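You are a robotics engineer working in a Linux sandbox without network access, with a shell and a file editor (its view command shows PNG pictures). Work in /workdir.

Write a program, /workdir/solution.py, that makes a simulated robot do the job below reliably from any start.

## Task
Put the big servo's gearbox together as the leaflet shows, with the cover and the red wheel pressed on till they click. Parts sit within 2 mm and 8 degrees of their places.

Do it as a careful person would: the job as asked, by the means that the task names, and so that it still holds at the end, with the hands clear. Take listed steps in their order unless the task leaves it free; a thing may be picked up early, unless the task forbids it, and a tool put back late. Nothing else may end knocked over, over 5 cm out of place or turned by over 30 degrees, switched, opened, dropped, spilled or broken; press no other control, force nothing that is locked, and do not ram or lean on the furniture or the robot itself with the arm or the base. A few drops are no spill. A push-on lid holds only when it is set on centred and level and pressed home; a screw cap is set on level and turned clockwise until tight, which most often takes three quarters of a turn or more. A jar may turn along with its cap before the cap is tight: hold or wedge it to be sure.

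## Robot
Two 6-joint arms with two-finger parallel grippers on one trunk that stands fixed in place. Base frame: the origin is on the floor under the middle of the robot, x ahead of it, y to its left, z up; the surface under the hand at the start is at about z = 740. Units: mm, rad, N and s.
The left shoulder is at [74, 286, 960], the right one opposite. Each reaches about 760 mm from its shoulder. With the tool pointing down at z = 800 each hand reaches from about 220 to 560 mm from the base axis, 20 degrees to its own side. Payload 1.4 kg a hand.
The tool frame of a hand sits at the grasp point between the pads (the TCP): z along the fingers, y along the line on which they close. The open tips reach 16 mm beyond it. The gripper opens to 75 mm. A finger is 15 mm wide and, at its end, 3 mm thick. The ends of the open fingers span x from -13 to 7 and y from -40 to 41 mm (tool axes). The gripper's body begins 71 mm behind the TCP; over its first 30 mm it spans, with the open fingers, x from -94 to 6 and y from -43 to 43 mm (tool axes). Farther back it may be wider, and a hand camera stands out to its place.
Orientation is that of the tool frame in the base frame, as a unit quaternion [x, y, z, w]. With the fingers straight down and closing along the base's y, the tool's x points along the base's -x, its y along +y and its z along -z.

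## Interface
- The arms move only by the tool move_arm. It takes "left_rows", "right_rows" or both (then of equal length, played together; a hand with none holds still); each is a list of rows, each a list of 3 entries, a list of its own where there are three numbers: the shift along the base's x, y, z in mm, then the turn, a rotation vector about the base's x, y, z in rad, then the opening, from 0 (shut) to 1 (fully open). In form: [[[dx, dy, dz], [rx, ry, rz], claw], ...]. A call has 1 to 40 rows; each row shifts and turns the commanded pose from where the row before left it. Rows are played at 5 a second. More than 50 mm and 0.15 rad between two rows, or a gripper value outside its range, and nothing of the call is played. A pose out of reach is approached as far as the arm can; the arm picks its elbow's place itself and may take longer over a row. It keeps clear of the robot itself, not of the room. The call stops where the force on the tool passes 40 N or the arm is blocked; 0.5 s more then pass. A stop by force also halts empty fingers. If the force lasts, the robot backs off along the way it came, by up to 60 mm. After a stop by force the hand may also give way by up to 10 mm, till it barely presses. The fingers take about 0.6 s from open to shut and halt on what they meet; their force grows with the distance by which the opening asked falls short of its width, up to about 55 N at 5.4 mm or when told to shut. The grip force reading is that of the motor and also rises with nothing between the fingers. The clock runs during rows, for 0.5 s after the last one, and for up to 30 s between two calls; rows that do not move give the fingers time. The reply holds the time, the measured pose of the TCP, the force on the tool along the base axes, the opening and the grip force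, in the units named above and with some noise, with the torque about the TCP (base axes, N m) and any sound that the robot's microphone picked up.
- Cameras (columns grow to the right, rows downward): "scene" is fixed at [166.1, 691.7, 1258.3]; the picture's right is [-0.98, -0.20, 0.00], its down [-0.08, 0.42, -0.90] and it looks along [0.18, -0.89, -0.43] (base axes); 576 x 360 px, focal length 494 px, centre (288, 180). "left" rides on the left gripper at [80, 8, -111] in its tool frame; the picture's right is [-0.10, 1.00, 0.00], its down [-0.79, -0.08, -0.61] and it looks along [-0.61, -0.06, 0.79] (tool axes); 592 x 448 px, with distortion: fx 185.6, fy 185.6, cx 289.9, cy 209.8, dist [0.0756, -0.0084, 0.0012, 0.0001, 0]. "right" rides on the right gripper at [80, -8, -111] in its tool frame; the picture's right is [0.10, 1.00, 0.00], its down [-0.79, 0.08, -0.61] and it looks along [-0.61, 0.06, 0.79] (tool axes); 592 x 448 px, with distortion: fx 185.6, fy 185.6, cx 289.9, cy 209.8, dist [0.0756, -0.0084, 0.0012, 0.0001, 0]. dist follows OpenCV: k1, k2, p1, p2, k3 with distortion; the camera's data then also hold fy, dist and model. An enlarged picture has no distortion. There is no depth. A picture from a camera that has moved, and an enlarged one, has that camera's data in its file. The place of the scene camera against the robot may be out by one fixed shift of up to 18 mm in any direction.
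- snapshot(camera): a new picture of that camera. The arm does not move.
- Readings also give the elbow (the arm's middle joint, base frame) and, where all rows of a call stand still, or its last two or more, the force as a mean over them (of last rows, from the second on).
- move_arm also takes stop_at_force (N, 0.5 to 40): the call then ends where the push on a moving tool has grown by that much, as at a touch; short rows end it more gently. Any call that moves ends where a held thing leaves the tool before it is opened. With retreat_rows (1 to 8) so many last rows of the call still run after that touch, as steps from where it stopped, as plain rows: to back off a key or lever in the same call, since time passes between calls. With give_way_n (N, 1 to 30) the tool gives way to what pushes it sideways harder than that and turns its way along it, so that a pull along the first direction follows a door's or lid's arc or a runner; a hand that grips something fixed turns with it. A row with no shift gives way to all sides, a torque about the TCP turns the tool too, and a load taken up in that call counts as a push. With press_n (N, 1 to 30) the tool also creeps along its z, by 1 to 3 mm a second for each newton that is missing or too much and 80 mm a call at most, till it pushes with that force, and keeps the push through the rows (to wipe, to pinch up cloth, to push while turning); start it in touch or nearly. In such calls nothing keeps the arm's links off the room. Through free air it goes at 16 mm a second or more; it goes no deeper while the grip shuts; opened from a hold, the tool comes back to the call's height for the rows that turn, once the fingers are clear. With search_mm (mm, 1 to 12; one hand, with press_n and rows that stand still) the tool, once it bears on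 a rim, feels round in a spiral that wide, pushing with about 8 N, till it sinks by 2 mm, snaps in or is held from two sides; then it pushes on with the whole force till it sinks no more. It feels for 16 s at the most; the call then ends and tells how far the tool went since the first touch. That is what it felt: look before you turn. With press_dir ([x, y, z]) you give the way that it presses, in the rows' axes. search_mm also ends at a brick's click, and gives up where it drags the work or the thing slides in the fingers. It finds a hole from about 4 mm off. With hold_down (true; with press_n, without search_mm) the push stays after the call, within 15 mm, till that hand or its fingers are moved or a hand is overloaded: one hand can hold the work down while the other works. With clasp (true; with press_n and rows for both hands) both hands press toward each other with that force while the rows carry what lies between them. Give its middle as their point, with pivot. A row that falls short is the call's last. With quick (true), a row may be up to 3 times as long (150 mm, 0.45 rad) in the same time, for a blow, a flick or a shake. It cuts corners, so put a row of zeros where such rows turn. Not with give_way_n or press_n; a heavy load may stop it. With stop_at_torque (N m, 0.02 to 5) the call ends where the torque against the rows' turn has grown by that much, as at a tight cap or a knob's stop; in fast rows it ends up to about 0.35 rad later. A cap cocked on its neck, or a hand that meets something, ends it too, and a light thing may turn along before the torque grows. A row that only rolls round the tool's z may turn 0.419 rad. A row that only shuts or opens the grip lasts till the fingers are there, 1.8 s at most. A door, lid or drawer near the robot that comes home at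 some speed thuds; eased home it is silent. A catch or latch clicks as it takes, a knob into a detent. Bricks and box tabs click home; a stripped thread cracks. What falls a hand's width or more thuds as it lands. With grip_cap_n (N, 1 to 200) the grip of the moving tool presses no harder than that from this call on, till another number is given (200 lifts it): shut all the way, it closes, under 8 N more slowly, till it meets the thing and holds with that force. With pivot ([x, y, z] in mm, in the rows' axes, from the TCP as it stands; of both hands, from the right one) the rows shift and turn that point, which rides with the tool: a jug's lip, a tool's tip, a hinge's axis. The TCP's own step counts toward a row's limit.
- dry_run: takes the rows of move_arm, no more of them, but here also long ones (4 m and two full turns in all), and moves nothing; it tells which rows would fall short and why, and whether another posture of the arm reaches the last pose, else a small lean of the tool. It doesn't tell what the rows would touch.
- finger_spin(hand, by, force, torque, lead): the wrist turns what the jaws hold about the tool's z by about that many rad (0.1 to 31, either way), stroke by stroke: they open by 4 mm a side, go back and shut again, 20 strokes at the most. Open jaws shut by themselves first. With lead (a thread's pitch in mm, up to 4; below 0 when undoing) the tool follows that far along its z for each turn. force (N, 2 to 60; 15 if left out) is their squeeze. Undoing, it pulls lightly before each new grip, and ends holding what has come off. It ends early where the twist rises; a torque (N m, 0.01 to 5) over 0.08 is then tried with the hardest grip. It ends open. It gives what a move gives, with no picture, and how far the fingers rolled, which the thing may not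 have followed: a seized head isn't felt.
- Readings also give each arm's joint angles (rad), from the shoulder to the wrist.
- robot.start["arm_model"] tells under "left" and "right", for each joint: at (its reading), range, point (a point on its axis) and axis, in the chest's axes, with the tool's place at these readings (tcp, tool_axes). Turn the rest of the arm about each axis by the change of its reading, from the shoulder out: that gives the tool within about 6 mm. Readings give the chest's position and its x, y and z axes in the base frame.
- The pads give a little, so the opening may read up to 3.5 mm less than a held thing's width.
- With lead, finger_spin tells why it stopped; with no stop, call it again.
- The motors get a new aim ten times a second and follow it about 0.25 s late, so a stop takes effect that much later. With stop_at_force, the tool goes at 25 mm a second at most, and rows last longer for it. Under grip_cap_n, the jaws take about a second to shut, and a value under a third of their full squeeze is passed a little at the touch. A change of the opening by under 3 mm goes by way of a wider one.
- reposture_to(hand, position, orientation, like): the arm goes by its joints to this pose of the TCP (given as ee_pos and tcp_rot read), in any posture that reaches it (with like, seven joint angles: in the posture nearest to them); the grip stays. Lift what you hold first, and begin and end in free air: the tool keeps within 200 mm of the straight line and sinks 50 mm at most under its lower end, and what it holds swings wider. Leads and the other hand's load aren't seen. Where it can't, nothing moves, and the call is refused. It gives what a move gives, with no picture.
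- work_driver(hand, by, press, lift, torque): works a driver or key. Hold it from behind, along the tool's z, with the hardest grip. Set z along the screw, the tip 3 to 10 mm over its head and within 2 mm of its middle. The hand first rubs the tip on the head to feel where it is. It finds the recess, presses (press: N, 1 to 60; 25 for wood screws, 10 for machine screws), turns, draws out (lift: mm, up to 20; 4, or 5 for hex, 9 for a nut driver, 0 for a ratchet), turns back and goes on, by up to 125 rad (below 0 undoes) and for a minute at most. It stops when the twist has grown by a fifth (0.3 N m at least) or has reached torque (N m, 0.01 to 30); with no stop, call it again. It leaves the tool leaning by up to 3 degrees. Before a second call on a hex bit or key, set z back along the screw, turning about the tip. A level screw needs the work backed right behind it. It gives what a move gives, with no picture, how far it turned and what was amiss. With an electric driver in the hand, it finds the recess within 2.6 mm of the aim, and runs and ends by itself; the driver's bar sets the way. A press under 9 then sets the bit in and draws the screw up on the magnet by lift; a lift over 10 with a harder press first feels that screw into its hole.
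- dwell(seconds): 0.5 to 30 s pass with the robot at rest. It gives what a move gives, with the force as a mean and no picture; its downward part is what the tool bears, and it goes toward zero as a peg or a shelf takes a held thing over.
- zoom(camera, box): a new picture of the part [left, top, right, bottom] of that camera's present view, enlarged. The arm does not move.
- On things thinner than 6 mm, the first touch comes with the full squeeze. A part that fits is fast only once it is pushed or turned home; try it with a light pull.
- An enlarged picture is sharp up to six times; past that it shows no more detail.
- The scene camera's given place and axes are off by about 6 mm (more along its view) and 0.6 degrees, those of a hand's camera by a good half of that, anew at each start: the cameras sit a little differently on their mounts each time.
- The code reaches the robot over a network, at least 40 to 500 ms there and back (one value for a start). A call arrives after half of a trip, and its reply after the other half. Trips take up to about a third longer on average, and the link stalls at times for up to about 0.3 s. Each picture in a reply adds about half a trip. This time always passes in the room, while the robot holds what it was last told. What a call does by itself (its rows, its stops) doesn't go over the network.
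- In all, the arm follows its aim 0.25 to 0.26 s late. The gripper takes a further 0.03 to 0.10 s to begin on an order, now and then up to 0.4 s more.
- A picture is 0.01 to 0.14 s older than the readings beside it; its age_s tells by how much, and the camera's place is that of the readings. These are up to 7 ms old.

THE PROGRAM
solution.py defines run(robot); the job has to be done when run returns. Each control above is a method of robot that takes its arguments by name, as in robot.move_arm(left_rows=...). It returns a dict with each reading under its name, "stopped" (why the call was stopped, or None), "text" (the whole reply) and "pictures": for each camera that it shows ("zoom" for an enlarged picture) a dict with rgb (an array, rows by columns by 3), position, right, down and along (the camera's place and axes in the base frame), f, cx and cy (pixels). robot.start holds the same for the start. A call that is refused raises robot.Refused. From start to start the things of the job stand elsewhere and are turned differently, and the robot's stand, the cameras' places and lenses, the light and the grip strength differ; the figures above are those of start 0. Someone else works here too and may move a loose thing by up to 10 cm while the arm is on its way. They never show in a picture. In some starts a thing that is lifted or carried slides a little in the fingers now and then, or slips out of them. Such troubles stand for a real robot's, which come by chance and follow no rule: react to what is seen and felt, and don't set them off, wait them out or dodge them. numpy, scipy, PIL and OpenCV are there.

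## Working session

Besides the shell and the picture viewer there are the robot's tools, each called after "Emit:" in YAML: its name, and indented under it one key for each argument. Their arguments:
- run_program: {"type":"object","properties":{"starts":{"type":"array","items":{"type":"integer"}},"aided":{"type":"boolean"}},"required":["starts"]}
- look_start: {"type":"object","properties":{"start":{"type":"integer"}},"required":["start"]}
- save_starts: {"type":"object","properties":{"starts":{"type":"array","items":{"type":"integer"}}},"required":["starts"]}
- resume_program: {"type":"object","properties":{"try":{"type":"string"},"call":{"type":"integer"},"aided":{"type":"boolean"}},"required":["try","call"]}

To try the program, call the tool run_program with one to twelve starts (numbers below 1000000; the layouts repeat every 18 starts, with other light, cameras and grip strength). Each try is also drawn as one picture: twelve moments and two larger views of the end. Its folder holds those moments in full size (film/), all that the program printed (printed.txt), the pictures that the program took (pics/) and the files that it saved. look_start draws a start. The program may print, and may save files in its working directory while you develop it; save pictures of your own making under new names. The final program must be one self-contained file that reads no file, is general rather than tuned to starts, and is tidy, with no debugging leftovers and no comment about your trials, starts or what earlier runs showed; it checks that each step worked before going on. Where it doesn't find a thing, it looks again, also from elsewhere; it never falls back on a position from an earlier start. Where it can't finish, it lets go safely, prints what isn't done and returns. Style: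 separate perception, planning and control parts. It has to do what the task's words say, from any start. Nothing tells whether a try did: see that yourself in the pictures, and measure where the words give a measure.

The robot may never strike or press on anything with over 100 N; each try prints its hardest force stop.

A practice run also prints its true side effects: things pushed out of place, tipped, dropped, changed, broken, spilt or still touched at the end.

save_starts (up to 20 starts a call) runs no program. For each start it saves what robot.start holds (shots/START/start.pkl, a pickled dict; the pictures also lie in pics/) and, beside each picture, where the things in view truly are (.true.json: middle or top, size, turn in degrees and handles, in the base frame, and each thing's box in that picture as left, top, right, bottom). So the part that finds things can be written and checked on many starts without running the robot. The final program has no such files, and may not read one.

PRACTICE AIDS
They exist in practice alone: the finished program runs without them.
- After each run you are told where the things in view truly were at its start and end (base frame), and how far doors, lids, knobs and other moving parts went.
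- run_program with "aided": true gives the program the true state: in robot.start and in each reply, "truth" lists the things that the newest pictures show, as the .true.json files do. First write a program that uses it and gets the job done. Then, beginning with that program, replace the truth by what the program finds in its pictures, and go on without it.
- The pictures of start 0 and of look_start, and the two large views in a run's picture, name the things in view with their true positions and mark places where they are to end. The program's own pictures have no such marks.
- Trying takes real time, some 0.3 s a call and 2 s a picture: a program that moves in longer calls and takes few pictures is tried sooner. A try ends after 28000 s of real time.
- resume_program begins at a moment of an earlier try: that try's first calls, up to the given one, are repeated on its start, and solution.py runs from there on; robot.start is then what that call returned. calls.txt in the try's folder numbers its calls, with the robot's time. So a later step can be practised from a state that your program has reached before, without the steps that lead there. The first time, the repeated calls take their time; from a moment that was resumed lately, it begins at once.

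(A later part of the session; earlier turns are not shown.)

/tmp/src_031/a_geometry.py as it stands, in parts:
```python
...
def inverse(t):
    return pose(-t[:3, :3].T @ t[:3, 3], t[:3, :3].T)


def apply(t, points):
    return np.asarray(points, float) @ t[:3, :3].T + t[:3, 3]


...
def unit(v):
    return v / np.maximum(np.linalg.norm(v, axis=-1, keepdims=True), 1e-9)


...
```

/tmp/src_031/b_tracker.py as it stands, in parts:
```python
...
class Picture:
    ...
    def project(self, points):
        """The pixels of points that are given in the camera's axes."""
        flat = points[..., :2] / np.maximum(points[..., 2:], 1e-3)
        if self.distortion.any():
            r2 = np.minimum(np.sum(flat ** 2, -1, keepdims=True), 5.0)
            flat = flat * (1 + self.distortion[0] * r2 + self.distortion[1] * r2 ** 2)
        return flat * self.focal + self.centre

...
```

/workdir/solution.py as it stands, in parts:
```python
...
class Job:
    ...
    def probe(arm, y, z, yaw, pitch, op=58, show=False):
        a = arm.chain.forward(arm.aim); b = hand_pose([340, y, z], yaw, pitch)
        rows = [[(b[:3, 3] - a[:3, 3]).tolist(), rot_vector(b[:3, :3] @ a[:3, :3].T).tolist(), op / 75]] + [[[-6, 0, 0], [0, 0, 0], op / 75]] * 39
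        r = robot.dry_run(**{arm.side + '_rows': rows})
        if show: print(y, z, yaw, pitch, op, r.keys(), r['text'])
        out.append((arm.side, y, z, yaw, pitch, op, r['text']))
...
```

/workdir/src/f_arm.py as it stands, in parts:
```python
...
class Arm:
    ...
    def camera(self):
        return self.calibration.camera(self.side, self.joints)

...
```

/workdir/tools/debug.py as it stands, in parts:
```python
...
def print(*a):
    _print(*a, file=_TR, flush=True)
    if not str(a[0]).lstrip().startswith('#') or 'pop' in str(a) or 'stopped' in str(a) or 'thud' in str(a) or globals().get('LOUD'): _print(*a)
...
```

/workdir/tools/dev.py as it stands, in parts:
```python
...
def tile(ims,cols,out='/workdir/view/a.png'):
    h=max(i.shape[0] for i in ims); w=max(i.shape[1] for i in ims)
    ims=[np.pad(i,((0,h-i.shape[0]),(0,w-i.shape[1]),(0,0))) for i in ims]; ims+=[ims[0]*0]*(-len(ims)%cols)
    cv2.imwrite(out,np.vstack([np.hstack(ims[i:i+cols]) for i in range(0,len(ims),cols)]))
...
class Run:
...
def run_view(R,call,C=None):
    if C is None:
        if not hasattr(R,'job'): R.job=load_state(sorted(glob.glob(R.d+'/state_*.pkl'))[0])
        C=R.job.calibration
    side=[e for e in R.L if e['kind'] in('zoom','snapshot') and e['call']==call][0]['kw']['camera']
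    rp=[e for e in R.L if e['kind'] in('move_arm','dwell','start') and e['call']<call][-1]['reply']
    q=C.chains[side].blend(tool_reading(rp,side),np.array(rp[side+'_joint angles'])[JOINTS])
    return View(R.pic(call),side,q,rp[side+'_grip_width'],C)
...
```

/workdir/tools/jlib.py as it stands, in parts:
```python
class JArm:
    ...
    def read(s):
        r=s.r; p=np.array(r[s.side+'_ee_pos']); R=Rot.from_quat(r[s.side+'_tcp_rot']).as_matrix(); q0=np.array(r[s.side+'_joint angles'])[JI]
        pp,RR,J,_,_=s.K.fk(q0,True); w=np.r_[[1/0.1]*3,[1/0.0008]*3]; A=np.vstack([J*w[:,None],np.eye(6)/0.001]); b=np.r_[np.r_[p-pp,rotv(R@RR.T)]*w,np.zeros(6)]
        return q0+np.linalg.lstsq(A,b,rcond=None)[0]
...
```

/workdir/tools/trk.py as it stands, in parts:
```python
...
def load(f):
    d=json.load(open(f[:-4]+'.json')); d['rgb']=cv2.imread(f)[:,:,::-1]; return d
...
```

```bash
cd /workdir && cat tools/debug.py tools/dev.py tools/moves.py exp/keep1.py; ls runs | tail -30; grep -n -i "reach" runs/038_start41/calls.txt | head -5 | cut -c1-600
```

```text
# ---- development only ----
import pickle, time as _time
np.set_printoptions(precision=2, suppress=True, linewidth=200)
_LOG = []
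_print = print
_TR = open('trace.txt', 'w')
def print(*a):
    _print(*a, file=_TR, flush=True)
    if not str(a[0]).lstrip().startswith('#') or 'pop' in str(a) or 'stopped' in str(a) or 'thud' in str(a) or globals().get('LOUD'): _print(*a)
_match = match
_N = [0]
VERBOSE = 0
def match(picture, model, guesses, others, spread, slack, enough=0.85):
    t = _time.process_time()
    fit = _match(picture, model, guesses, others, spread, slack, enough)
    _LOG.append(dict(kind='match', call=getattr(picture, 'call', 0), model=model.name, guesses=guesses, others=[(s.material, s.points, p) for s, p in others], spread=spread, slack=slack,
                     place=fit.place, share=fit.share, count=fit.count, weight=fit.weight))
    if VERBOSE: print(f"   fit#{getattr(picture, 'call', 0)} {model.name} share {fit.share:.2f} n {fit.count} moved", offset(guesses[0], fit.place) * [1, 1, 1, 57.3, 57.3, 57.3], f"{_time.process_time() - t:.1f}s")
    return fit
_pinit = Picture.__init__
def _pinit2(self, data):
    _pinit(self, data); self.call = _N[0]
Picture.__init__ = _pinit2
class Spy:
    def __init__(self, robot, first=0):
        self.robot = robot; self.start = robot.start; self.Refused = robot.Refused; _N[0] = first; self.truth = {}
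        _LOG.append(dict(kind='start', call=first, reply={k: v for k, v in robot.start.items() if k != 'pictures'}))
        for t in robot.start.get('truth', []): self.truth[t['name']] = t
    def __getattr__(self, name):
        def call(**kw):
            r = getattr(self.robot, name)(**kw); _N[0] += 1
            for t in r.get('truth', []) or []: self.truth[t['name']] = t
            _LOG.append(dict(kind=name, call=_N[0], kw=kw, reply={k: v for k, v in r.items() if k != 'pictures'}))
            if r.get('stopped'): print(f"   #{_N[0]} stopped:", r['stopped'])
            for line in r['text'].splitlines():
                if any(w in line.lower() for w in ('sound', 'heard', 'click', 'thud')): print(f"   #{_N[0]} text:", line)
            return r
        return call
def flush():
    pickle.dump(_LOG, open('log.pkl', 'wb'))
def dg(a, b):
    return offset(a, b) * [1, 1, 1, 57.3, 57.3, 57.3]
import io as _io, base64 as _b64, zlib as _zlib
class _P(pickle.Pickler):
    def persistent_id(self, o):
        if isinstance(o, Spy): return ('robot', '')
        if isinstance(o, (type, Model)) or type(o).__name__ in ('Part', 'function'):
            for k, v in globals().items():
                if v is o and k[0] != '_' and getattr(o, '__module__', __name__) == __name__: return ('global', k)
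        if isinstance(o, Part): return ('part', PARTS.index(o))
        if isinstance(o, np.ndarray) and o.size > 200000: return ('none', '')
def checkpoint(obj):
    with open(f'state_{_N[0]}.pkl', 'wb') as f: _P(f).dump((_N[0], obj))
def restore(robot):
    class U(pickle.Unpickler):
        def persistent_load(self, p): return PARTS[p[1]] if p[0] == 'part' else robot if p[0] == 'robot' else None if p[0] == 'none' else globals()[p[1]]
    n, obj = U(_io.BytesIO(_zlib.decompress(_b64.b64decode(_STATE)))).load(); _N[0] = n
    return obj

def _trace(cls, name, after):
    inner = getattr(cls, name)
    def outer(self, *a, **k):
        r = inner(self, *a, **k); after(self, r, *a, **k); return r
    setattr(cls, name, outer)
_ACT = []
for _m in ('go', 'creep', 'ease', 'wiggle', 'push', 'grip'):
    _trace(Arm, _m, lambda s, r, *a, _m=_m, **k: _ACT.append(_m + (f"{a[1]:.0f}={s.force[2]:.0f}" if _m == 'push' else '')))
def _looked(w, r=None, *a, **k):
    x = [p.x for p in PARTS if p.model is w.model][0]; rel = w.relative; sh = [f"{e['share']:.2f}" for e in _LOG[-4:] if e['kind'] == 'match' and e['call'] == _N[0]]
    print(f"#{_N[0]} {w.model.name[:5]} {','.join(_ACT):12s}", *(['rel', rel[:3, 3] - [x, 0, 0], 'tilt', np.degrees(rel[2, :2]).round(1), f'yaw {np.degrees(yaw_of(rel)):.1f}'] if r is not None else []), f'F {w.arm.force[2]:.0f} held', dg(pose(rotation=DOWN), w.in_hand)[:3], np.degrees(w.in_hand[:2, 2]).round(1), f'w {w.arm.width}', *sh); _ACT.clear()
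_trace(Watch, 'look', _looked); _trace(Watch, 'look_at_part', _looked)

def _shares(): return ' '.join(f"{e['share']:.2f}" for e in _LOG[-8:] if e['kind'] == 'match' and e['call'] == _N[0])
def _planned(p, m, part, place, *a):
    print(f"#{_N[0]} PLAN {part.name} at {place[:2,3].round()} yaw {np.degrees(yaw_of(place)):.0f}: {m.arm.side} cost {m.cost:.1f} pitch {m.pitch} yaw {np.degrees(m.yaw):.0f}->{np.degrees(m.final_yaw):.0f}", '' if m.spot is None else f'RELAY {m.spot[:2,3]} {np.degrees(yaw_of(m.spot)):.0f}'); _ACT.clear()
_trace(Planner, 'plan', _planned)
def _at(j, r, arm, part, place, slack):
    print(f"#{_N[0]}  at {r[:3,3].round(1)} in tool {(inverse(arm.tool)@r)[:3,3].round(1)} {_shares()}"); _ACT.clear()
_trace(Job, 'look_at', _at)
_trace(Job, 'calibrate', lambda j, r, arm: print(f"#{_N[0]} calibrated {arm.side}", (j.calibration.errors[arm.side] * ([1e3] * 6 + [1] * 3 + [1e3] * 3)).round(), j.calibration.servo[:3, 3].round(), f"{np.degrees(yaw_of(j.calibration.servo)):.0f} n {len(j.calibration.sightings)}"))
def _seated(j, r, arm, part):
    m = [e for e in _LOG[-6:] if e['kind'] == 'match']; print(f"#{_N[0]} SEATED {part.name} {r} t {arm.reply['time']:.0f}", dg(m[-2]['place'] @ part.seat, m[-1]['place']).round(1), _shares())
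_trace(Job, 'seated', _seated)
_attempt = Job.attempt
def _attempt2(self, part):
    checkpoint(self); return _attempt(self, part)
Job.attempt = _attempt2
_run = run
def run(robot):
    robot = Spy(robot)
    try:
        if '_STATE' not in globals(): return _run(robot)
        job = restore(robot)
        for part in PARTS[len(job.fitted):]:
            if not any(job.attempt(part) for _ in range(job.ATTEMPTS)): break
            job.fitted.append(part); job.assembly = assembled(job.fitted)
        job.finish()
    finally: flush()
import glob,json,pickle,sys
for _f in sorted(glob.glob('/workdir/src/[a-y]_*.py')): exec(compile(open(_f).read(),_f,'exec'))
np.set_printoptions(precision=2,suppress=True,linewidth=220)
def loadpic(f):
    d=json.load(open(f[:-4]+'.json')); d['rgb']=cv2.imread(f)[:,:,::-1]; return Picture(d)
def draw(pic,items,s=2,crop=None):
    im=cv2.resize((255*(pic.rgb/255)**0.8).astype(np.uint8)[:,:,::-1],None,fx=s,fy=s,interpolation=cv2.INTER_CUBIC); U=[]
    for k,(S,T,O) in enumerate(items):
        E=Edges(pic,S,T,O); uv=E.seen(T)[0]; U.append(uv)
        for u in uv: cv2.circle(im,tuple(((u+.5)*s-.5).round().astype(int)),1,[(0,255,0),(255,0,255),(0,255,255)][k%3],-1)
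    if crop:
        c=(np.vstack(U).mean(0)*s).astype(int); im=np.pad(im,((crop,crop),(crop,crop),(0,0)))[c[1]:c[1]+2*crop,c[0]:c[0]+2*crop]
    return im
def tile(ims,cols,out='/workdir/view/a.png'):
    h=max(i.shape[0] for i in ims); w=max(i.shape[1] for i in ims)
    ims=[np.pad(i,((0,h-i.shape[0]),(0,w-i.shape[1]),(0,0))) for i in ims]; ims+=[ims[0]*0]*(-len(ims)%cols)
    cv2.imwrite(out,np.vstack([np.hstack(ims[i:i+cols]) for i in range(0,len(ims),cols)]))
def dpoints(E,S,S2,eye):
    dP=np.zeros((len(E),3))
    for o in np.unique(E.owner):
        m=E.owner==o; A,B=S[o],S2[o]
        if isinstance(A,Cog):
            a=A.outline(eye,1)[0]; b=B.outline(eye,1)[0]; k=np.linalg.norm(E.points[m][:,None]-a,axis=2).argmin(1); dP[m]=(b-a)[k]; continue
        if np.allclose(A.points,B.points): continue
        a=A.points[A.ends[:,0]]; b=A.points[A.ends[:,1]]; P=E.points[m][:,None]
        t=np.clip(((P-a)*(b-a)).sum(2)/((b-a)**2).sum(1),0,1); e=np.linalg.norm(a+t[...,None]*(b-a)-P,axis=2).argmin(1); t=t[np.arange(len(e)),e][:,None]
        D=B.points-A.points; dP[m]=D[A.ends[e,0]]*(1-t)+D[A.ends[e,1]]*t
    return dP
def bundle(make,G,free,views,its=8,reach=lambda i:3,sg=1.0,spread=(30,30,30,.1,.1,.1)):
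    """views: dicts with pic, T, group (shared pose), arg, others, anchor"""
    G0=dict(G); groups=sorted({v['group'] for v in views}); n=len(free)
    for it in range(its):
        H=np.zeros((n+6*len(groups),)*2); b=np.zeros(len(H)); H[:n,:n]=np.eye(n)/sg**2; b[:n]=np.array([G0[k]-G[k] for k in free])/sg**2*0.1; st=[]; cache={}
        for gi,g in enumerate(groups):
            v=[v for v in views if v['group']==g][0]; W=np.diag(1/np.square(v.get('spread',spread))); sl=slice(n+6*gi,n+6*gi+6); H[sl,sl]+=W; b[sl]+=W@offset(v['T'],v.setdefault('anchor',v['T']))
        for v in views:
            a=v.get('arg'); 
            if a not in cache: cache[a]=(make(G,a),[make({**G,k:G[k]+0.01},a) for k in free])
            S,Sd=cache[a]; T=v['T']; E=Edges(v['pic'],S,T,v.get('others',()),v.get('spacing',1.0)); L=reach(it); tg,nn,s=E.search(T,L)
            r=((tg-E.seen(T)[0])*nn).sum(1); Jp=E.jacobian(T,nn); J=np.zeros((len(E),len(H))); gi=groups.index(v['group']); J[:,n+6*gi:n+6*gi+6]=Jp
            for j in range(n): J[:,j]=(Jp[:,:3]*dpoints(E,S,Sd[j],inverse(T)[:3,3])).sum(1)/0.01
            sc=max(L/3,0.7); w=(s>2)/(1+(r/sc)**2)**2/sc**2*0.25; H+=J.T@(J*w[:,None]); b+=J.T@(w*r); st.append((np.median(np.abs(r[s>2])),np.mean((s>2)&(np.abs(r)<1.2))))
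        d=np.linalg.solve(H,b)
        for k,x in zip(free,d): G[k]=float(G[k]+x)
        for v in views: gi=groups.index(v['group']); v['T']=nudged(v['T'],d[n+6*gi:n+6*gi+6])
    print({k:round(x,2) for k,x in G.items()}); print(np.array(st).T); return G
class Run:
    def __init__(s,d):
        s.d=glob.glob(f'/workdir/runs/{d}*')[0]; s.L=pickle.load(open(s.d+'/log.pkl','rb'))
        f=sorted([x for x in glob.glob(s.d+'/pics/*.png') if not x.split('/')[-1].startswith('000_')],key=lambda x:int(x.split('/')[-1].split('_')[0]))
        calls=[e['call'] for e in s.L if e['kind'] in('zoom','snapshot')]
        s.files=dict(zip(calls,f[-len(calls):])); s.M=[e for e in s.L if e['kind']=='match']
    def pic(s,call): return loadpic(s.files[call])
    def replay(s,e): return s.pic(e['call']),[(solid_of(m,p),T) for m,p,T in e['others']]
    def overlay(s,call,sc=1.5,crop=None):
        items=[]
        for e in s.M:
            if e['call']==call and e['model']!='fingers': items.append((model_of(e['model']).solids,e['place'],s.replay(e)[1]))
        im=draw(s.pic(call),items,sc,crop if items else None); cv2.putText(im,str(call),(4,16),0,0.6,(0,255,255),1); return im
_SC={}
def solid_of(m,p):
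    k=(m,p.tobytes())
    if k not in _SC: _SC[k]=Solid(m,p)
    return _SC[k]
def model_of(name):
    return [m for m in globals().values() if isinstance(m,Model) and m.name==name][0]
def load_state(f):
    class U(pickle.Unpickler):
        def persistent_load(self,p): return PARTS[p[1]] if p[0]=='part' else None if p[0] in('robot','none') else globals()[p[1]]
        def find_class(self,m,n): return globals()[n] if n in globals() and m.startswith(('<','__main')) else super().find_class(m,n)
    return U(open(f,'rb')).load()[1]
def run_view(R,call,C=None):
    if C is None:
        if not hasattr(R,'job'): R.job=load_state(sorted(glob.glob(R.d+'/state_*.pkl'))[0])
        C=R.job.calibration
    side=[e for e in R.L if e['kind'] in('zoom','snapshot') and e['call']==call][0]['kw']['camera']
    rp=[e for e in R.L if e['kind'] in('move_arm','dwell','start') and e['call']<call][-1]['reply']
    q=C.chains[side].blend(tool_reading(rp,side),np.array(rp[side+'_joint angles'])[JOINTS])
    return View(R.pic(call),side,q,rp[side+'_grip_width'],C)
def top_image(tv):
    v=tv.view; pix=v.picture.project(apply(inverse(v.camera),np.dstack([tv.CELLS,np.full(tv.CORE.shape,750)]))).astype(np.float32)
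    return (cv2.remap(v.picture.rgb,pix,None,1)*tv.seen[...,None]).astype(np.uint8)[:,:,::-1].copy()
exec(open('/workdir/tools/dev.py').read())
R=Run(sys.argv[1]); a,b=int(sys.argv[2]),int(sys.argv[3]); side='left'
for e in R.L:
    if e['kind'] in('move_arm','dwell'):
        side=([k[:-5] for k in e['kw'] if k.endswith('_rows')] or [side])[0]
        if a<=e['call']<=b:
            rp=e['reply']; rows=e['kw'].get(side+'_rows')
            extra=[l for l in rp['text'].splitlines() if not l.startswith(('left_','right_','time','chest','left joints','right joints'))]
            print(e['call'],e['kind'][:4],side[0],rp[side+'_ee_pos'],np.array2string(np.array(rp[side+'_joint angles'])[JOINTS],precision=3),'F',rp[side+'_wrist_force'],rp[side+'_grip_width'], '' if rows is None else f"{np.sum([x[0] for x in rows],0).round(1)} {len(rows)}",*extra)

import pickle
def run(robot):
    job = Job(robot)
    for arm in job.arms: job.park(arm)
    arm = job.arms[1]
    arm.go(hand_pose([380, -40, 900], 0.6))
    out = []
    def probe(arm, y, z, yaw, pitch, op=58, show=False):
        a = arm.chain.forward(arm.aim); b = hand_pose([340, y, z], yaw, pitch)
        rows = [[(b[:3, 3] - a[:3, 3]).tolist(), rot_vector(b[:3, :3] @ a[:3, :3].T).tolist(), op / 75]] + [[[-6, 0, 0], [0, 0, 0], op / 75]] * 39
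        r = robot.dry_run(**{arm.side + '_rows': rows})
        if show: print(y, z, yaw, pitch, op, r.keys(), r['text'])
        out.append((arm.side, y, z, yaw, pitch, op, r['text']))
    probe(arm, -37, 780, 1.7, 0, show=True)
    probe(arm, -37, 780, 0.0, 0, show=True)
    for y in (-150, -75, 0, 75):
        for z in (740, 780, 860):
            for yaw in (-0.8, 0, 0.8, 1.6, 2.4):
                probe(arm, y, z, yaw, 0)
    for op in (0, 30, 75):
        for yaw in (0, 1.6): probe(arm, 0, 760, yaw, 0, op)
    pickle.dump(out, open('probe.pkl', 'wb'))
027_start36
027_start37
029_start42
029_start46
029_start53
031_start38
031_start39
031_start44
031_start48
031_start49
031_start52
032_start52
033_start52
034_start52
035_start52
036_start52
037_start52
038_start40
038_start41
038_start43
038_start45
038_start47
038_start50
038_start51
038_start54
038_start55
038_start60
038_start64
038_start71
039_start41
```

```bash
cd /workdir && ls runs/038_start41 | head -40; ls runs/039*; cat tools/t_plan.py tools/surv.py tools/t_search.py
```

```text
calls.txt
film
film.png
log.pkl
pics
printed.txt
solution.py
state_142.pkl
state_191.pkl
state_239.pkl
state_46.pkl
state_92.pkl
trace.txt
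calls.txt
film
film.png
pics
printed.txt
probe.pkl
solution.py
exec(open('/workdir/tools/surv.py').read())
import time
class Rb: pass
N=['nylon gear','output gear','gear cover','servo wheel']
for d in sorted(glob.glob('runs/02[56]*'),key=lambda x:x[-2:])[int(sys.argv[1])::2]:
    V,T,st=survey(d); rb=Rb(); rb.start=st; C=V[0].calibration; arms=[Arm(rb,s,C) for s in SIDES]; B=Bench(); P=Planner(arms,C,B)
    for v in V:
        g=search([v],SERVO)
        if g is not None:
            f=servo_sighting(v,g)
            if f is not None: C.add(v.side,v.joints,f,True)
    B.note(V,[(SERVO,C.servo)])
    pl={p:upright(T[n]['centre'][:2]+[740],np.radians(T[n]['yaw']+180)) for p,n in zip(PARTS,N)}
    out=f"{d[-2:]} S {C.servo[:2,3].round()} {np.degrees(yaw_of(C.servo)):.0f}"
    for i,p in enumerate(PARTS):
        t=time.time(); fx=[(assembled(PARTS[:i]),C.servo)]
        m=P.plan(p,pl[p],fx+[(q.model,pl[q]) for q in PARTS[i+1:]],lambda:bare_spots(V,fx,p.model.radius+22))
        out+=f" | {m.arm.side[0]} {m.cost:.1f} p{m.pitch} {np.degrees(m.yaw):.0f}>{np.degrees(m.final_yaw):.0f}"+('' if m.spot is None else f" RELAY{m.spot[:2,3]}")+f" {time.time()-t:.0f}s"
    print(out)
exec(open('/workdir/tools/dev.py').read())
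def survey(d):
    V,T,start=pickle.load(open(d+'/survey.pkl','rb')); C=Calibration(start)
    f=sorted(glob.glob(d+'/pics/*zoom*.png'))
    return [View(loadpic(x),s,q,75,C) for x,(s,q) in zip(f,V)],T,start
exec(open('/workdir/tools/surv.py').read())
import time
N={'nylon gear':NYLON,'output gear':BRASS,'gear cover':COVER,'servo wheel':WHEEL}
for d in sorted(glob.glob(sys.argv[1])):
    V,T,st=survey(d)
    for v in V:
        t=time.time(); tv=TopView(v); c=tv.candidates(SERVO); out=f"{d[-7:]} {v.side[0]} servo "; oth=[]
        if c:
            fs=[v.fit(SERVO,[nudged(c[0][0],[0,0,0,0,0,k])],(),(10,10,10,.06,.06,.1),20) for k in(0,np.pi)]; f=max(fs,key=lambda f:f.share); S=v.camera@f.place
            out+=f" fit {fs[0].share:.2f} {fs[1].share:.2f} {S[:3,3].round()} {np.degrees(yaw_of(S)):.0f}"
            if f.share>0.6: oth=[(SERVO,S)]
        tv=TopView(v,oth); pass
        for n,M in N.items():
            out+=f" {n.split()[0][0] if M is not WHEEL else 'w'}:"
            for p,s in tv.candidates(M,4 if M is NYLON else 2):
                e=np.linalg.norm(p[:2,3]-T[n]['centre'][:2])
                f=max([v.fit(M.plain(),[nudged(p,[0,0,0,0,0,k])],oth,(8,8,8,.03,.03,.1),12) for k in((0,np.pi) if M is COVER else(0,))],key=lambda f:f.share)
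                
                if e>70 and f.share<0.6: continue
                out+=f"[{e:.0f}|{s:.2f}|{f.share:.2f}|{f.count}|{(v.camera@f.place)[2,3]-(S[2,3] if oth else 740):.0f}"+(f"|{np.degrees(wrap(yaw_of(v.camera@f.place)-np.radians(T[n]['yaw']+180))):.0f}" if M is COVER else '')+"]"
        print(out.replace('0.','.'))
```

```bash
cd /workdir && python3 - <<'E'
exec(open('tools/dev.py').read())
R=Run('038_start41')
n=0
for e in R.L:
    if e['kind']=='move_arm' and 'reach' in e['reply']['text']:
        print(e['call'],list(e['reply'].keys())); print(e['reply']['text']); n+=1
        if n>=2: break
import collections
for d in sorted(glob.glob('runs/03[18]*')+glob.glob('runs/029*')):
    L=pickle.load(open(d+'/log.pkl','rb'))
    c=[(e['call'],[l[:230] for l in e['reply']['text'].splitlines() if 'reach' in l or 'short' in l]) for e in L if e['kind']=='move_arm' and ('reach' in e['reply']['text'] or 'short' in e['reply']['text'])]
    print(d,len(c),c[:2])
P=pickle.load(open('runs/039_start41/probe.pkl','rb'))
print(P[0][-1]); print(P[1][-1])
E
```

```text
148 ['stopped', 'text', 'time', 'left_ee_pos', 'left_tcp_rot', 'left_wrist_force', 'left_ft_torque', 'left_grip_width', 'left_grasp_force', 'left_joint angles', 'left_elbow', 'right_ee_pos', 'right_tcp_rot', 'right_wrist_force', 'right_ft_torque', 'right_grip_width', 'right_grasp_force', 'right_joint angles', 'right_elbow', 'right hand out of reach, approached as far as the arm can', "right joints allow a turn about the tool's z of", 'chest position', 'chest axes']
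time: 231.5
left_ee_pos: [269.8, 395.3, 993.6]
left_tcp_rot: [-0.22, 0.974, -0.027, 0.044]
left_wrist_force: [-0.5, -0.2, -0.5]
left_ft_torque: [0.02, 0.01, -0.01]
left_grip_width: 74.9
left_grasp_force: 0.0
left_joint angles: [-0.475, -0.056, 0.0, 1.819, 1.309, 1.497, -0.026]
left_elbow: [66.9, 304.4, 1222.0]
right_ee_pos: [234.0, -37.5, 793.7]
right_tcp_rot: [0.754, -0.657, -0.006, 0.011]
right_wrist_force: [0.1, -0.4, 1.7]
right_ft_torque: [-0.02, 0.0, -0.04]
right_grip_width: 58.3
right_grasp_force: 0.1
right_joint angles: [1.061, 0.531, 0.0, 1.936, 0.693, 1.555, -0.648]
right_elbow: [136.2, -165.9, 1188.4]
right hand out of reach, approached as far as the arm can: row 4 (row 4: the arm would meet the robot's body; short by 5.0 mm and 0.0 rad)
right joints allow a turn about the tool's z of: [2.793, 0.0]
chest position: [0.2, 0.1, 960.0]
chest axes: [[1.0, 0.0, 0.0], [0.0, 1.0, 0.0], [0.0, 0.0, 1.0]]
152 ['stopped', 'text', 'time', 'left_ee_pos', 'left_tcp_rot', 'left_wrist_force', 'left_ft_torque', 'left_grip_width', 'left_grasp_force', 'left_joint angles', 'left_elbow', 'right_ee_pos', 'right_tcp_rot', 'right_wrist_force', 'right_ft_torque', 'right_grip_width', 'right_grasp_force', 'right_joint angles', 'right_elbow', 'right hand out of reach, approached as far as the arm can', "right joints allow a turn about the tool's z of", 'chest position', 'chest axes']
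time: 236.3
left_ee_pos: [269.8, 395.3, 993.6]
left_tcp_rot: [-0.22, 0.974, -0.027, 0.044]
left_wrist_force: [0.1, -1.1, 0.1]
left_ft_torque: [0.0, 0.0, 0.0]
left_grip_width: 74.9
left_grasp_force: 0.1
left_joint angles: [-0.475, -0.056, 0.0, 1.819, 1.309, 1.497, -0.028]
left_elbow: [66.9, 304.4, 1222.0]
right_ee_pos: [232.0, -40.6, 794.2]
right_tcp_rot: [0.754, -0.657, -0.004, 0.018]
right_wrist_force: [0.9, -0.3, 1.5]
right_ft_torque: [-0.03, -0.02, 0.05]
right_grip_width: 58.3
right_grasp_force: 0.0
right_joint angles: [1.063, 0.532, 0.0, 1.937, 0.707, 1.553, -0.648]
right_elbow: [136.2, -165.9, 1188.4]
right hand out of reach, approached as far as the arm can: row 4 (row 4: the arm would meet the robot's body; short by 5.0 mm and 0.0 rad)
right joints allow a turn about the tool's z of: [2.793, 0.0]
chest position: [0.2, 0.1, 960.0]
chest axes: [[1.0, 0.0, 0.0], [0.0, 1.0, 0.0], [0.0, 0.0, 1.0]]
runs/029_start42 0 []
runs/029_start46 0 []
runs/029_start53 0 []
runs/031_start38 0 []
runs/031_start39 0 []
runs/031_start44 0 []
runs/031_start48 0 []
runs/031_start49 0 []
runs/031_start52 0 []
runs/038_start40 0 []
runs/038_start41 29 [(148, ["right hand out of reach, approached as far as the arm can: row 4 (row 4: the arm would meet the robot's body; short by 5.0 mm and 0.0 rad)"]), (152, ["right hand out of reach, approached as far as the arm can: row 4 (row 4: the arm would meet the robot's body; short by 5.0 mm and 0.0 rad)"])]
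runs/038_start43 0 []
runs/038_start45 0 []
runs/038_start47 0 []
runs/038_start50 0 []
runs/038_start51 0 []
runs/038_start54 30 [(159, ["left hand out of reach, approached as far as the arm can: row 1 (row 1: the arm would meet the robot's body; short by 8.0 mm and 0.017 rad)"]), (160, ["left hand out of reach, approached as far as the arm can: row 1 (row 1: the arm would meet the robot's body; short by 21.0 mm and 0.017 rad)"])]
runs/038_start55 0 []
runs/038_start60 0 []
runs/038_start64 0 []
runs/038_start71 0 []
right hand would fall short: row 19, 20, 21, 22, 23, 24, 25, 26, 27, 28, 29, 30, 31, 32, 33, 34, 35, 36, 37, 38, 39, 40 (row 19: the arm would meet the robot's body; short by 7.0 mm and 0.0 rad; no clear posture reaches the last pose from here)
right hand would fall short: row 30, 31, 32, 33, 34, 35, 36, 37, 38, 39, 40 (row 30: the arm would meet the robot's body; short by 5.0 mm and 0.0 rad; no clear posture reaches the last pose from here)
```

```bash
cd /workdir && grep -h "PLAN" runs/038*/trace.txt runs/031*/printed.txt runs/029*/printed.txt | cut -c1-120 | awk '{print}' | head -120
```

```text
#43 PLAN nylon gear at [347.  79.] yaw 1: right cost 0.3 pitch -0.12 yaw 53->39 
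#86 PLAN output gear at [258. -49.] yaw 1: right cost 0.0 pitch 0.0 yaw 52->37 
#130 PLAN cover at [ 391. -194.] yaw -65: right cost 0.8 pitch 0.0 yaw -65->88 
#187 PLAN red wheel at [479. -80.] yaw -1: right cost 0.3 pitch -0.12 yaw 28->37 
#46 PLAN nylon gear at [228.  64.] yaw -1: right cost 0.0 pitch 0.0 yaw 65->41 
#92 PLAN output gear at [337.  84.] yaw 1: right cost 0.3 pitch -0.12 yaw 54->39 
#142 PLAN cover at [236. -36.] yaw 98: right cost 0.5 pitch 0.0 yaw 98->91 
#213 PLAN cover at [231. -35.] yaw 98: right cost 0.4 pitch 0.0 yaw 98->91 
#44 PLAN nylon gear at [ 262. -211.] yaw 5: right cost 0.2 pitch 0.0 yaw 24->12 
#88 PLAN output gear at [300. -66.] yaw 8: right cost 0.0 pitch 0.0 yaw 44->30 
#130 PLAN cover at [379.  48.] yaw 110: right cost 0.9 pitch 0.0 yaw 110->91 
#173 PLAN red wheel at [ 309. -145.] yaw 3: right cost 0.0 pitch 0.0 yaw 32->30 
#43 PLAN nylon gear at [441. -46.] yaw -1: left cost 1.2 pitch -0.24 yaw -42->-30 
#107 PLAN output gear at [398. 260.] yaw 2: left cost 0.2 pitch -0.12 yaw -7->-32 
#147 PLAN cover at [281. -60.] yaw -166: left cost 0.8 pitch 0.0 yaw 14->271 
#199 PLAN red wheel at [361. 143.] yaw -2: left cost 0.2 pitch -0.12 yaw -27->-32 
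#44 PLAN nylon gear at [309.  35.] yaw 1: right cost 0.2 pitch 0.0 yaw 53->-9 
#91 PLAN output gear at [ 375. -133.] yaw 2: right cost 0.1 pitch 0.0 yaw 28->28 
#100 PLAN output gear at [ 360. -192.] yaw -4: right cost 0.0 pitch 0.0 yaw 20->28 
#142 PLAN cover at [ 406. -277.] yaw -91: right cost 1.1 pitch 0.0 yaw -91->90 
#198 PLAN red wheel at [ 332. -274.] yaw -8: right cost 0.1 pitch 0.0 yaw 6->8 
#43 PLAN nylon gear at [ 431. -221.] yaw -0: right cost 0.1 pitch 0.0 yaw 12->61 
#85 PLAN output gear at [ 405. -149.] yaw 0: right cost 0.0 pitch 0.0 yaw 24->39 
#125 PLAN cover at [ 264. -139.] yaw 106: right cost 0.6 pitch 0.0 yaw 106->92 
#196 PLAN red wheel at [291. -51.] yaw 7: right cost 0.1 pitch 0.0 yaw 87->39 
#208 PLAN red wheel at [291. -48.] yaw -0: right cost 0.1 pitch 0.0 yaw 88->39 
#221 PLAN red wheel at [290. -48.] yaw -0: right cost 0.1 pitch 0.0 yaw 88->39 
#231 PLAN red wheel at [290. -48.] yaw 0: right cost 0.1 pitch 0.0 yaw 88->39 
#244 PLAN red wheel at [290. -48.] yaw -0: right cost 0.1 pitch 0.0 yaw 88->39 
#254 PLAN red wheel at [290. -48.] yaw -0: right cost 0.1 pitch 0.0 yaw 88->39 
#264 PLAN red wheel at [290. -48.] yaw -0: right cost 0.1 pitch 0.0 yaw 88->39 
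#274 PLAN red wheel at [290. -48.] yaw 0: right cost 0.1 pitch 0.0 yaw 88->39 
#287 PLAN red wheel at [290. -48.] yaw 0: right cost 0.1 pitch 0.0 yaw 88->39 
#297 PLAN red wheel at [290. -49.] yaw 1: right cost 0.1 pitch 0.0 yaw 88->39 
#44 PLAN nylon gear at [ 479. -120.] yaw -0: right cost 0.2 pitch 0.0 yaw 63->41 
#61 PLAN nylon gear at [514. -55.] yaw -1: right cost 1.7 pitch 0.0 yaw -72->41 
#103 PLAN output gear at [315.  14.] yaw 2: right cost 0.0 pitch 0.0 yaw 51->39 
#149 PLAN cover at [ 350. -213.] yaw -78: right cost 0.9 pitch 0.0 yaw -78->90 
#224 PLAN red wheel at [341. 142.] yaw -3: left cost 0.4 pitch -0.12 yaw -29->-47 
#50 PLAN nylon gear at [ 360. -249.] yaw 2: right cost 0.0 pitch 0.0 yaw 10->40 
#100 PLAN output gear at [248.  87.] yaw -9: right cost 0.0 pitch 0.0 yaw 64->38 
#144 PLAN cover at [244. -35.] yaw -154: left cost 1.1 pitch -0.12 yaw 26->269 
#202 PLAN cover at [204.  23.] yaw -166: left cost 0.9 pitch -0.12 yaw 14->269 
#43 PLAN nylon gear at [365. 130.] yaw 2: left cost 0.1 pitch 0.0 yaw -29->-12 
#57 PLAN nylon gear at [281. 174.] yaw -1: left cost 0.1 pitch 0.0 yaw -30->-12 
#94 PLAN output gear at [254. 127.] yaw -12: left cost 0.2 pitch -0.12 yaw -42->-34 
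#140 PLAN cover at [339. -78.] yaw -94: right cost 10.0 pitch 0.0 yaw 86->360 RELAY [278.  36.] 180
#165 PLAN cover at [275.  35.] yaw -180: left cost 0.6 pitch 0.0 yaw 0->268 
#212 PLAN red wheel at [ 468. -109.] yaw 0: right cost 2.0 pitch -0.24 yaw 25->43 
#44 PLAN nylon gear at [567.  50.] yaw -0: left cost 3.8 pitch -0.36 yaw -26->-26 
#56 PLAN nylon gear at [624.  -7.] yaw 0: right cost 9.3 pitch -0.6 yaw 27->42 
#185 PLAN nylon gear at [624.  -4.] yaw -3: right cost 9.6 pitch -0.6 yaw 28->42 
#41 PLAN nylon gear at [422. 144.] yaw 0: left cost 0.5 pitch -0.12 yaw -23->-22 
#84 PLAN output gear at [372. 113.] yaw 1: left cost 1.0 pitch -0.24 yaw -31->-24 
#93 PLAN output gear at [397. 208.] yaw 2: left cost 1.0 pitch -0.24 yaw -15->-24 
#143 PLAN cover at [527.  -1.] yaw 62: right cost 12.7 pitch -0.36 yaw 62->90 RELAY [308.   0.] 90
#177 PLAN cover at [309.  -4.] yaw 89: left cost 1.0 pitch -0.12 yaw 269->270 
#238 PLAN red wheel at [379. -58.] yaw -1: left cost 1.0 pitch -0.24 yaw -48->-24 
#43 PLAN nylon gear at [ 459. -147.] yaw 0: right cost 2.1 pitch -0.24 yaw 21->33 
#88 PLAN output gear at [420.   9.] yaw -0: right cost 1.4 pitch -0.24 yaw 41->31 
#130 PLAN cover at [431. 157.] yaw -160: left cost 5.7 pitch -0.48 yaw 20->270 
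#223 PLAN red wheel at [355.  73.] yaw -1: right cost 1.5 pitch -0.24 yaw 52->31 
#42 PLAN nylon gear at [446. -12.] yaw 0: right cost 0.4 pitch -0.12 yaw 17->40 
#56 PLAN nylon gear at [447. -87.] yaw 1: right cost 0.0 pitch 0.0 yaw 29->40 
#108 PLAN output gear at [ 418. -150.] yaw 1: right cost 0.0 pitch 0.0 yaw 23->38 
#155 PLAN cover at [282. -59.] yaw 175: left cost 0.7 pitch -0.12 yaw 355->268 
#205 PLAN red wheel at [278.  38.] yaw -8: right cost 0.0 pitch 0.0 yaw 57->38 
#44 PLAN nylon gear at [452.  43.] yaw 0: left cost 0.2 pitch -0.12 yaw -33->-41 
#91 PLAN output gear at [480. 227.] yaw 0: left cost 0.0 pitch 0.0 yaw -10->-43 
#100 PLAN output gear at [404. 261.] yaw 1: left cost 0.0 pitch 0.0 yaw -6->-43 
#146 PLAN cover at [282. -20.] yaw -179: left cost 0.8 pitch -0.12 yaw 1->269 
#198 PLAN red wheel at [246. -91.] yaw 5: left cost 0.0 pitch 0.0 yaw -65->-43 
#41 PLAN nylon gear at [482.  52.] yaw 0: left cost 0.7 pitch -0.12 yaw -50->-40 
#75 PLAN output gear at [280.  78.] yaw -13: left cost 0.1 pitch 0.0 yaw -45->-62 
#124 PLAN cover at [ 360. -157.] yaw -141: right cost 9.7 pitch 0.0 yaw 39->360 RELAY [258. -26.] 180
#147 PLAN cover at [256. -31.] yaw -179: left cost 0.5 pitch 0.0 yaw 1->270 
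#190 PLAN red wheel at [331. 164.] yaw -1: left cost 0.2 pitch 0.0 yaw -27->-62 
#44 PLAN nylon gear at [ 433. -102.] yaw 0: right cost 1.4 pitch -0.24 yaw 28->39 
#82 PLAN output gear at [ 511. -124.] yaw -0: right cost 1.0 pitch -0.24 yaw 21->38 
#121 PLAN cover at [532.  12.] yaw 107: left cost 5.0 pitch -0.36 yaw 287->269 
#167 PLAN red wheel at [337.  39.] yaw -7: left cost 1.0 pitch -0.24 yaw -43->-37 
#44 PLAN nylon gear at [312. -22.] yaw -1: right cost 0.1 pitch 0.0 yaw 48->11 
#80 PLAN output gear at [510. -97.] yaw 0: right cost 0.7 pitch 0.0 yaw -76->29 
#89 PLAN output gear at [ 476. -182.] yaw 0: right cost 0.0 pitch 0.0 yaw 16->29 
#128 PLAN cover at [ 321. -168.] yaw -104: right cost 10.7 pitch 0.0 yaw 76->315 RELAY [280. -38.] 135
#151 PLAN cover at [274. -40.] yaw 135: right cost 1.0 pitch 0.0 yaw 135->90 
#196 PLAN red wheel at [ 431. -252.] yaw -1: right cost 0.0 pitch 0.0 yaw 7->29 
#44 PLAN nylon gear at [360.  26.] yaw -0: left cost 0.0 pitch 0.0 yaw -42->-27 
#91 PLAN output gear at [299. 221.] yaw 8: left cost 0.0 pitch 0.0 yaw -18->-29 
#100 PLAN output gear at [223. 187.] yaw -3: left cost 0.0 pitch 0.0 yaw -35->-29 
#137 PLAN cover at [273. -36.] yaw -67: left cost 5.3 pitch 0.0 yaw -67->92 
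#189 PLAN red wheel at [425.  58.] yaw -2: left cost 0.0 pitch 0.0 yaw -34->-29 
#45 PLAN nylon gear at [567.  50.] yaw -0: left cost 4.1 pitch -0.36 yaw -26->-26 
#63 PLAN nylon gear at [593. 134.] yaw 0: left cost 3.0 pitch -0.36 yaw -17->-26 
#89 PLAN nylon gear at [600. 136.] yaw 0: left cost 3.6 pitch -0.36 yaw -17->-26 
#136 PLAN output gear at [368. -23.] yaw 1: left cost 1.0 pitch -0.24 yaw -46->-28 
#173 PLAN cover at [389.  78.] yaw -144: left cost 1.8 pitch -0.12 yaw 36->272 
#304 PLAN red wheel at [532. -46.] yaw -0: right cost 4.4 pitch -0.48 yaw 28->40 
#54 PLAN nylon gear at [422. 145.] yaw 0: left cost 0.5 pitch -0.12 yaw -23->-22 
#66 PLAN nylon gear at [423. 144.] yaw 1: left cost 0.5 pitch -0.12 yaw -3->-22 
#102 PLAN output gear at [373. 117.] yaw -2: left cost 1.0 pitch -0.24 yaw -30->-24 
#144 PLAN cover at [527.  -1.] yaw 61: right cost 12.6 pitch -0.36 yaw 61->90 RELAY [308.   0.] 90
#172 PLAN cover at [312.   3.] yaw 89: left cost 1.0 pitch -0.12 yaw 269->270 
#217 PLAN red wheel at [379. -62.] yaw 4: left cost 1.0 pitch -0.24 yaw -49->-24 
#40 PLAN nylon gear at [ 459. -148.] yaw -0: right cost 2.1 pitch -0.24 yaw 21->33 
#77 PLAN output gear at [420.   8.] yaw -1: right cost 1.4 pitch -0.24 yaw 41->31 
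#87 PLAN output gear at [347.  12.] yaw 10: right cost 1.4 pitch -0.24 yaw 47->31 
#123 PLAN cover at [431. 157.] yaw -160: left cost 5.7 pitch -0.48 yaw 20->270 
#248 PLAN red wheel at [356.  74.] yaw 1: right cost 1.5 pitch -0.24 yaw 52->31 
```

```bash
cd /workdir && python3 - <<'E'
exec(open('tools/dev.py').read())
R=Run('038_start54')
calls=[e['call'] for e in R.L if e['kind'] in('zoom','snapshot') and e['call']>195]
print(calls, [e['call'] for e in R.L if e['kind']=='snapshot'])
ims=[]
for c in [e['call'] for e in R.L if e['kind']=='snapshot'][:3]+calls[-7:-4]:
    v=run_view(R,c); im=(255*(v.picture.rgb/255)**0.8).astype(np.uint8)[:,:,::-1].copy()
    for x,z,col in((140,850,(0,255,0)),(150,860,(255,0,255))):
        P=apply(inverse(v.camera),[[x,y,z] for y in range(-400,401,10)]); P=P[P[:,2]>10]
        for u in v.picture.project(P): cv2.circle(im,tuple(np.clip(u,-999,999).round().astype(int)),1,col,-1)
    print(c,v.camera[:3,3]); ims.append(im)
tile(ims,3)
E
```

```text
[198, 202, 205, 209, 215, 216, 222, 223, 228, 229, 234, 235, 240, 241, 248, 249, 255, 256, 261, 262] [202, 209]
202 [191.41  -7.25 974.11]
209 [110.72 -14.2  969.84]
241 [ 193.37 -176.52 1093.6 ]
248 [ 339.4   263.76 1050.53]
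249 [ 338.19 -268.72 1052.38]
```

View /workdir/view/a.png

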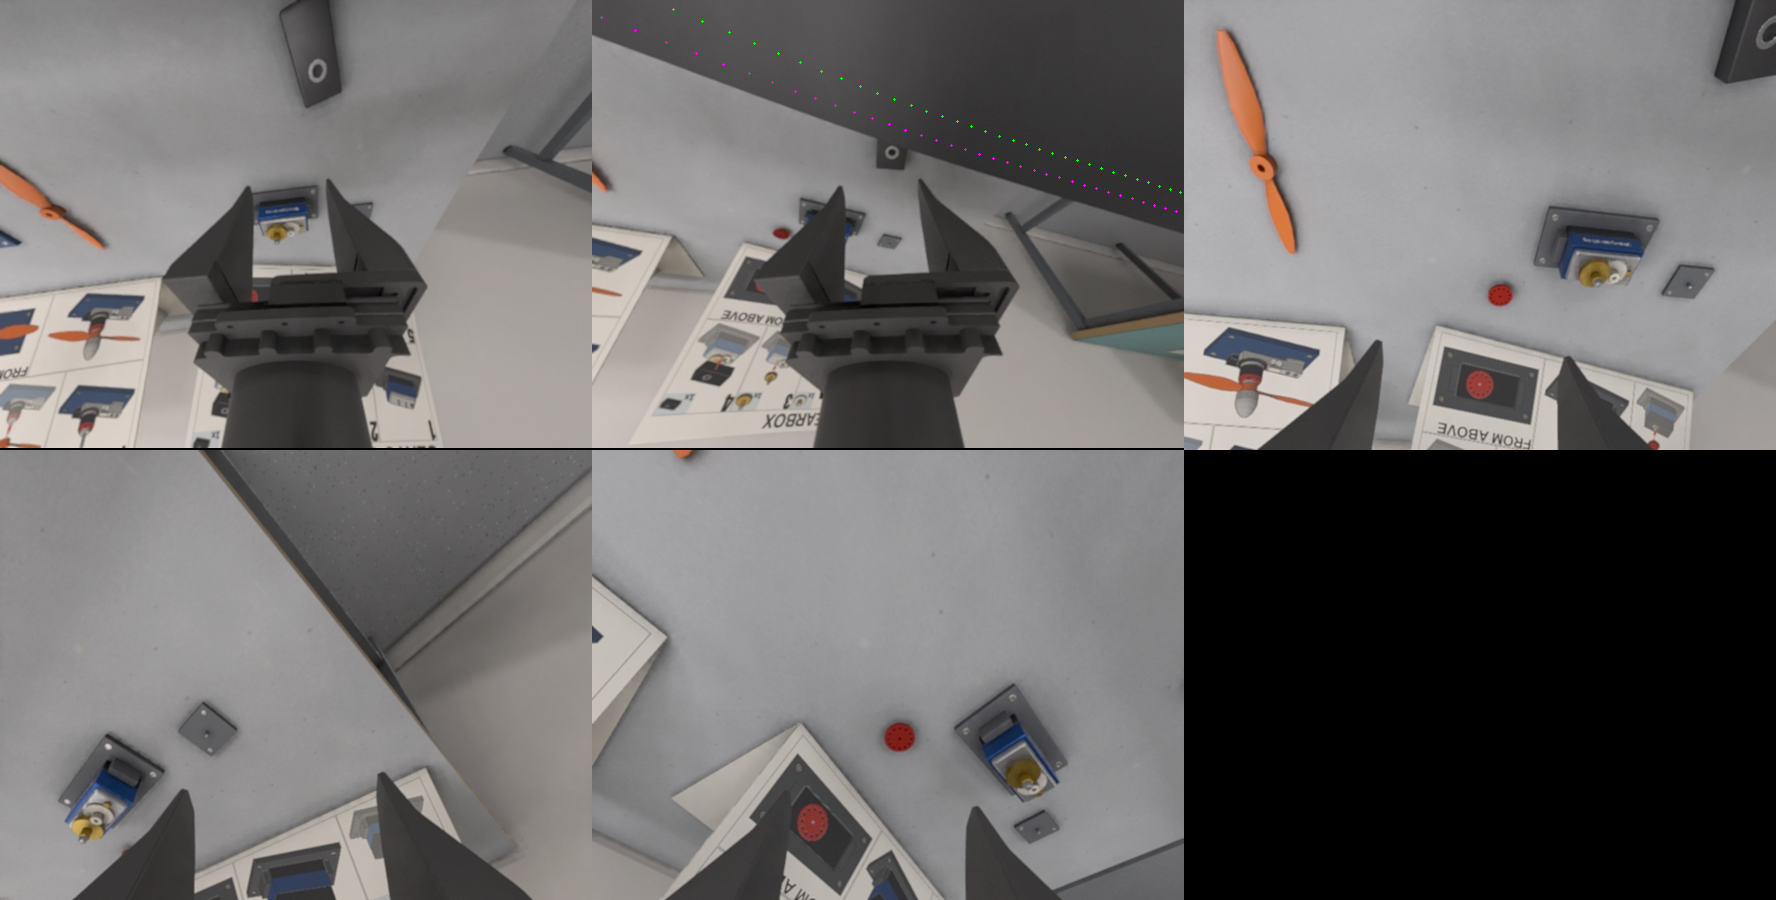

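```bash
cd /workdir && python3 - <<'E'
exec(open('tools/dev.py').read())
cands=[]
for d in ['038_start54','038_start41','038_start64','031_start52','038_start47','038_start51']:
    R=Run(d)
    for e in R.L:
        if e['kind'] in('snapshot','zoom'):
            v=run_view(R,e['call'])
            P=apply(inverse(v.camera),[[155,y,860] for y in range(-300,301,10)]); P=P[P[:,2]>10]
            if not len(P): continue
            u=v.picture.project(P); ok=((u>10)&(u<v.picture.size-10)).all(1)&(unit(P)[:,2]>0.45)
            if ok.sum()>3: cands.append((d,e['call'],v)); print(d,e['call'],e['kind'],v.camera[:3,3].round(),ok.sum())
ims=[]
for d,c,v in cands[:6]:
    im=(255*(v.picture.rgb/255)**0.8).astype(np.uint8)[:,:,::-1].copy()
    for x,z,col in((158,865,(0,255,0)),(155,880,(255,0,255))):
        P=apply(inverse(v.camera),[[x,y,z] for y in range(-400,401,10)]); P=P[P[:,2]>10]
        for u in v.picture.project(P): cv2.circle(im,tuple(np.clip(u,-999,999).round().astype(int)),1,col,-1)
    ims.append(im)
tile(ims,3)
E
```

```text
038_start54 205 zoom [111.   2. 909.] 7
038_start54 209 snapshot [111. -14. 970.] 35
038_start54 228 zoom [ 198.  188. 1064.] 19
038_start54 229 zoom [ 191. -189. 1067.] 25
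038_start54 255 zoom [ 198.  188. 1064.] 21
038_start54 256 zoom [ 191. -189. 1067.] 25
038_start41 191 snapshot [ 248. -128.  992.] 49
038_start41 212 zoom [ 192.  189. 1071.] 24
038_start41 213 zoom [ 196. -168. 1073.] 23
038_start41 239 snapshot [262. -95. 983.] 44
038_start41 259 zoom [ 192.  190. 1072.] 24
038_start41 260 zoom [ 194. -169. 1073.] 25
038_start41 284 zoom [ 192.  189. 1073.] 24
038_start41 285 zoom [ 194. -168. 1074.] 26
```

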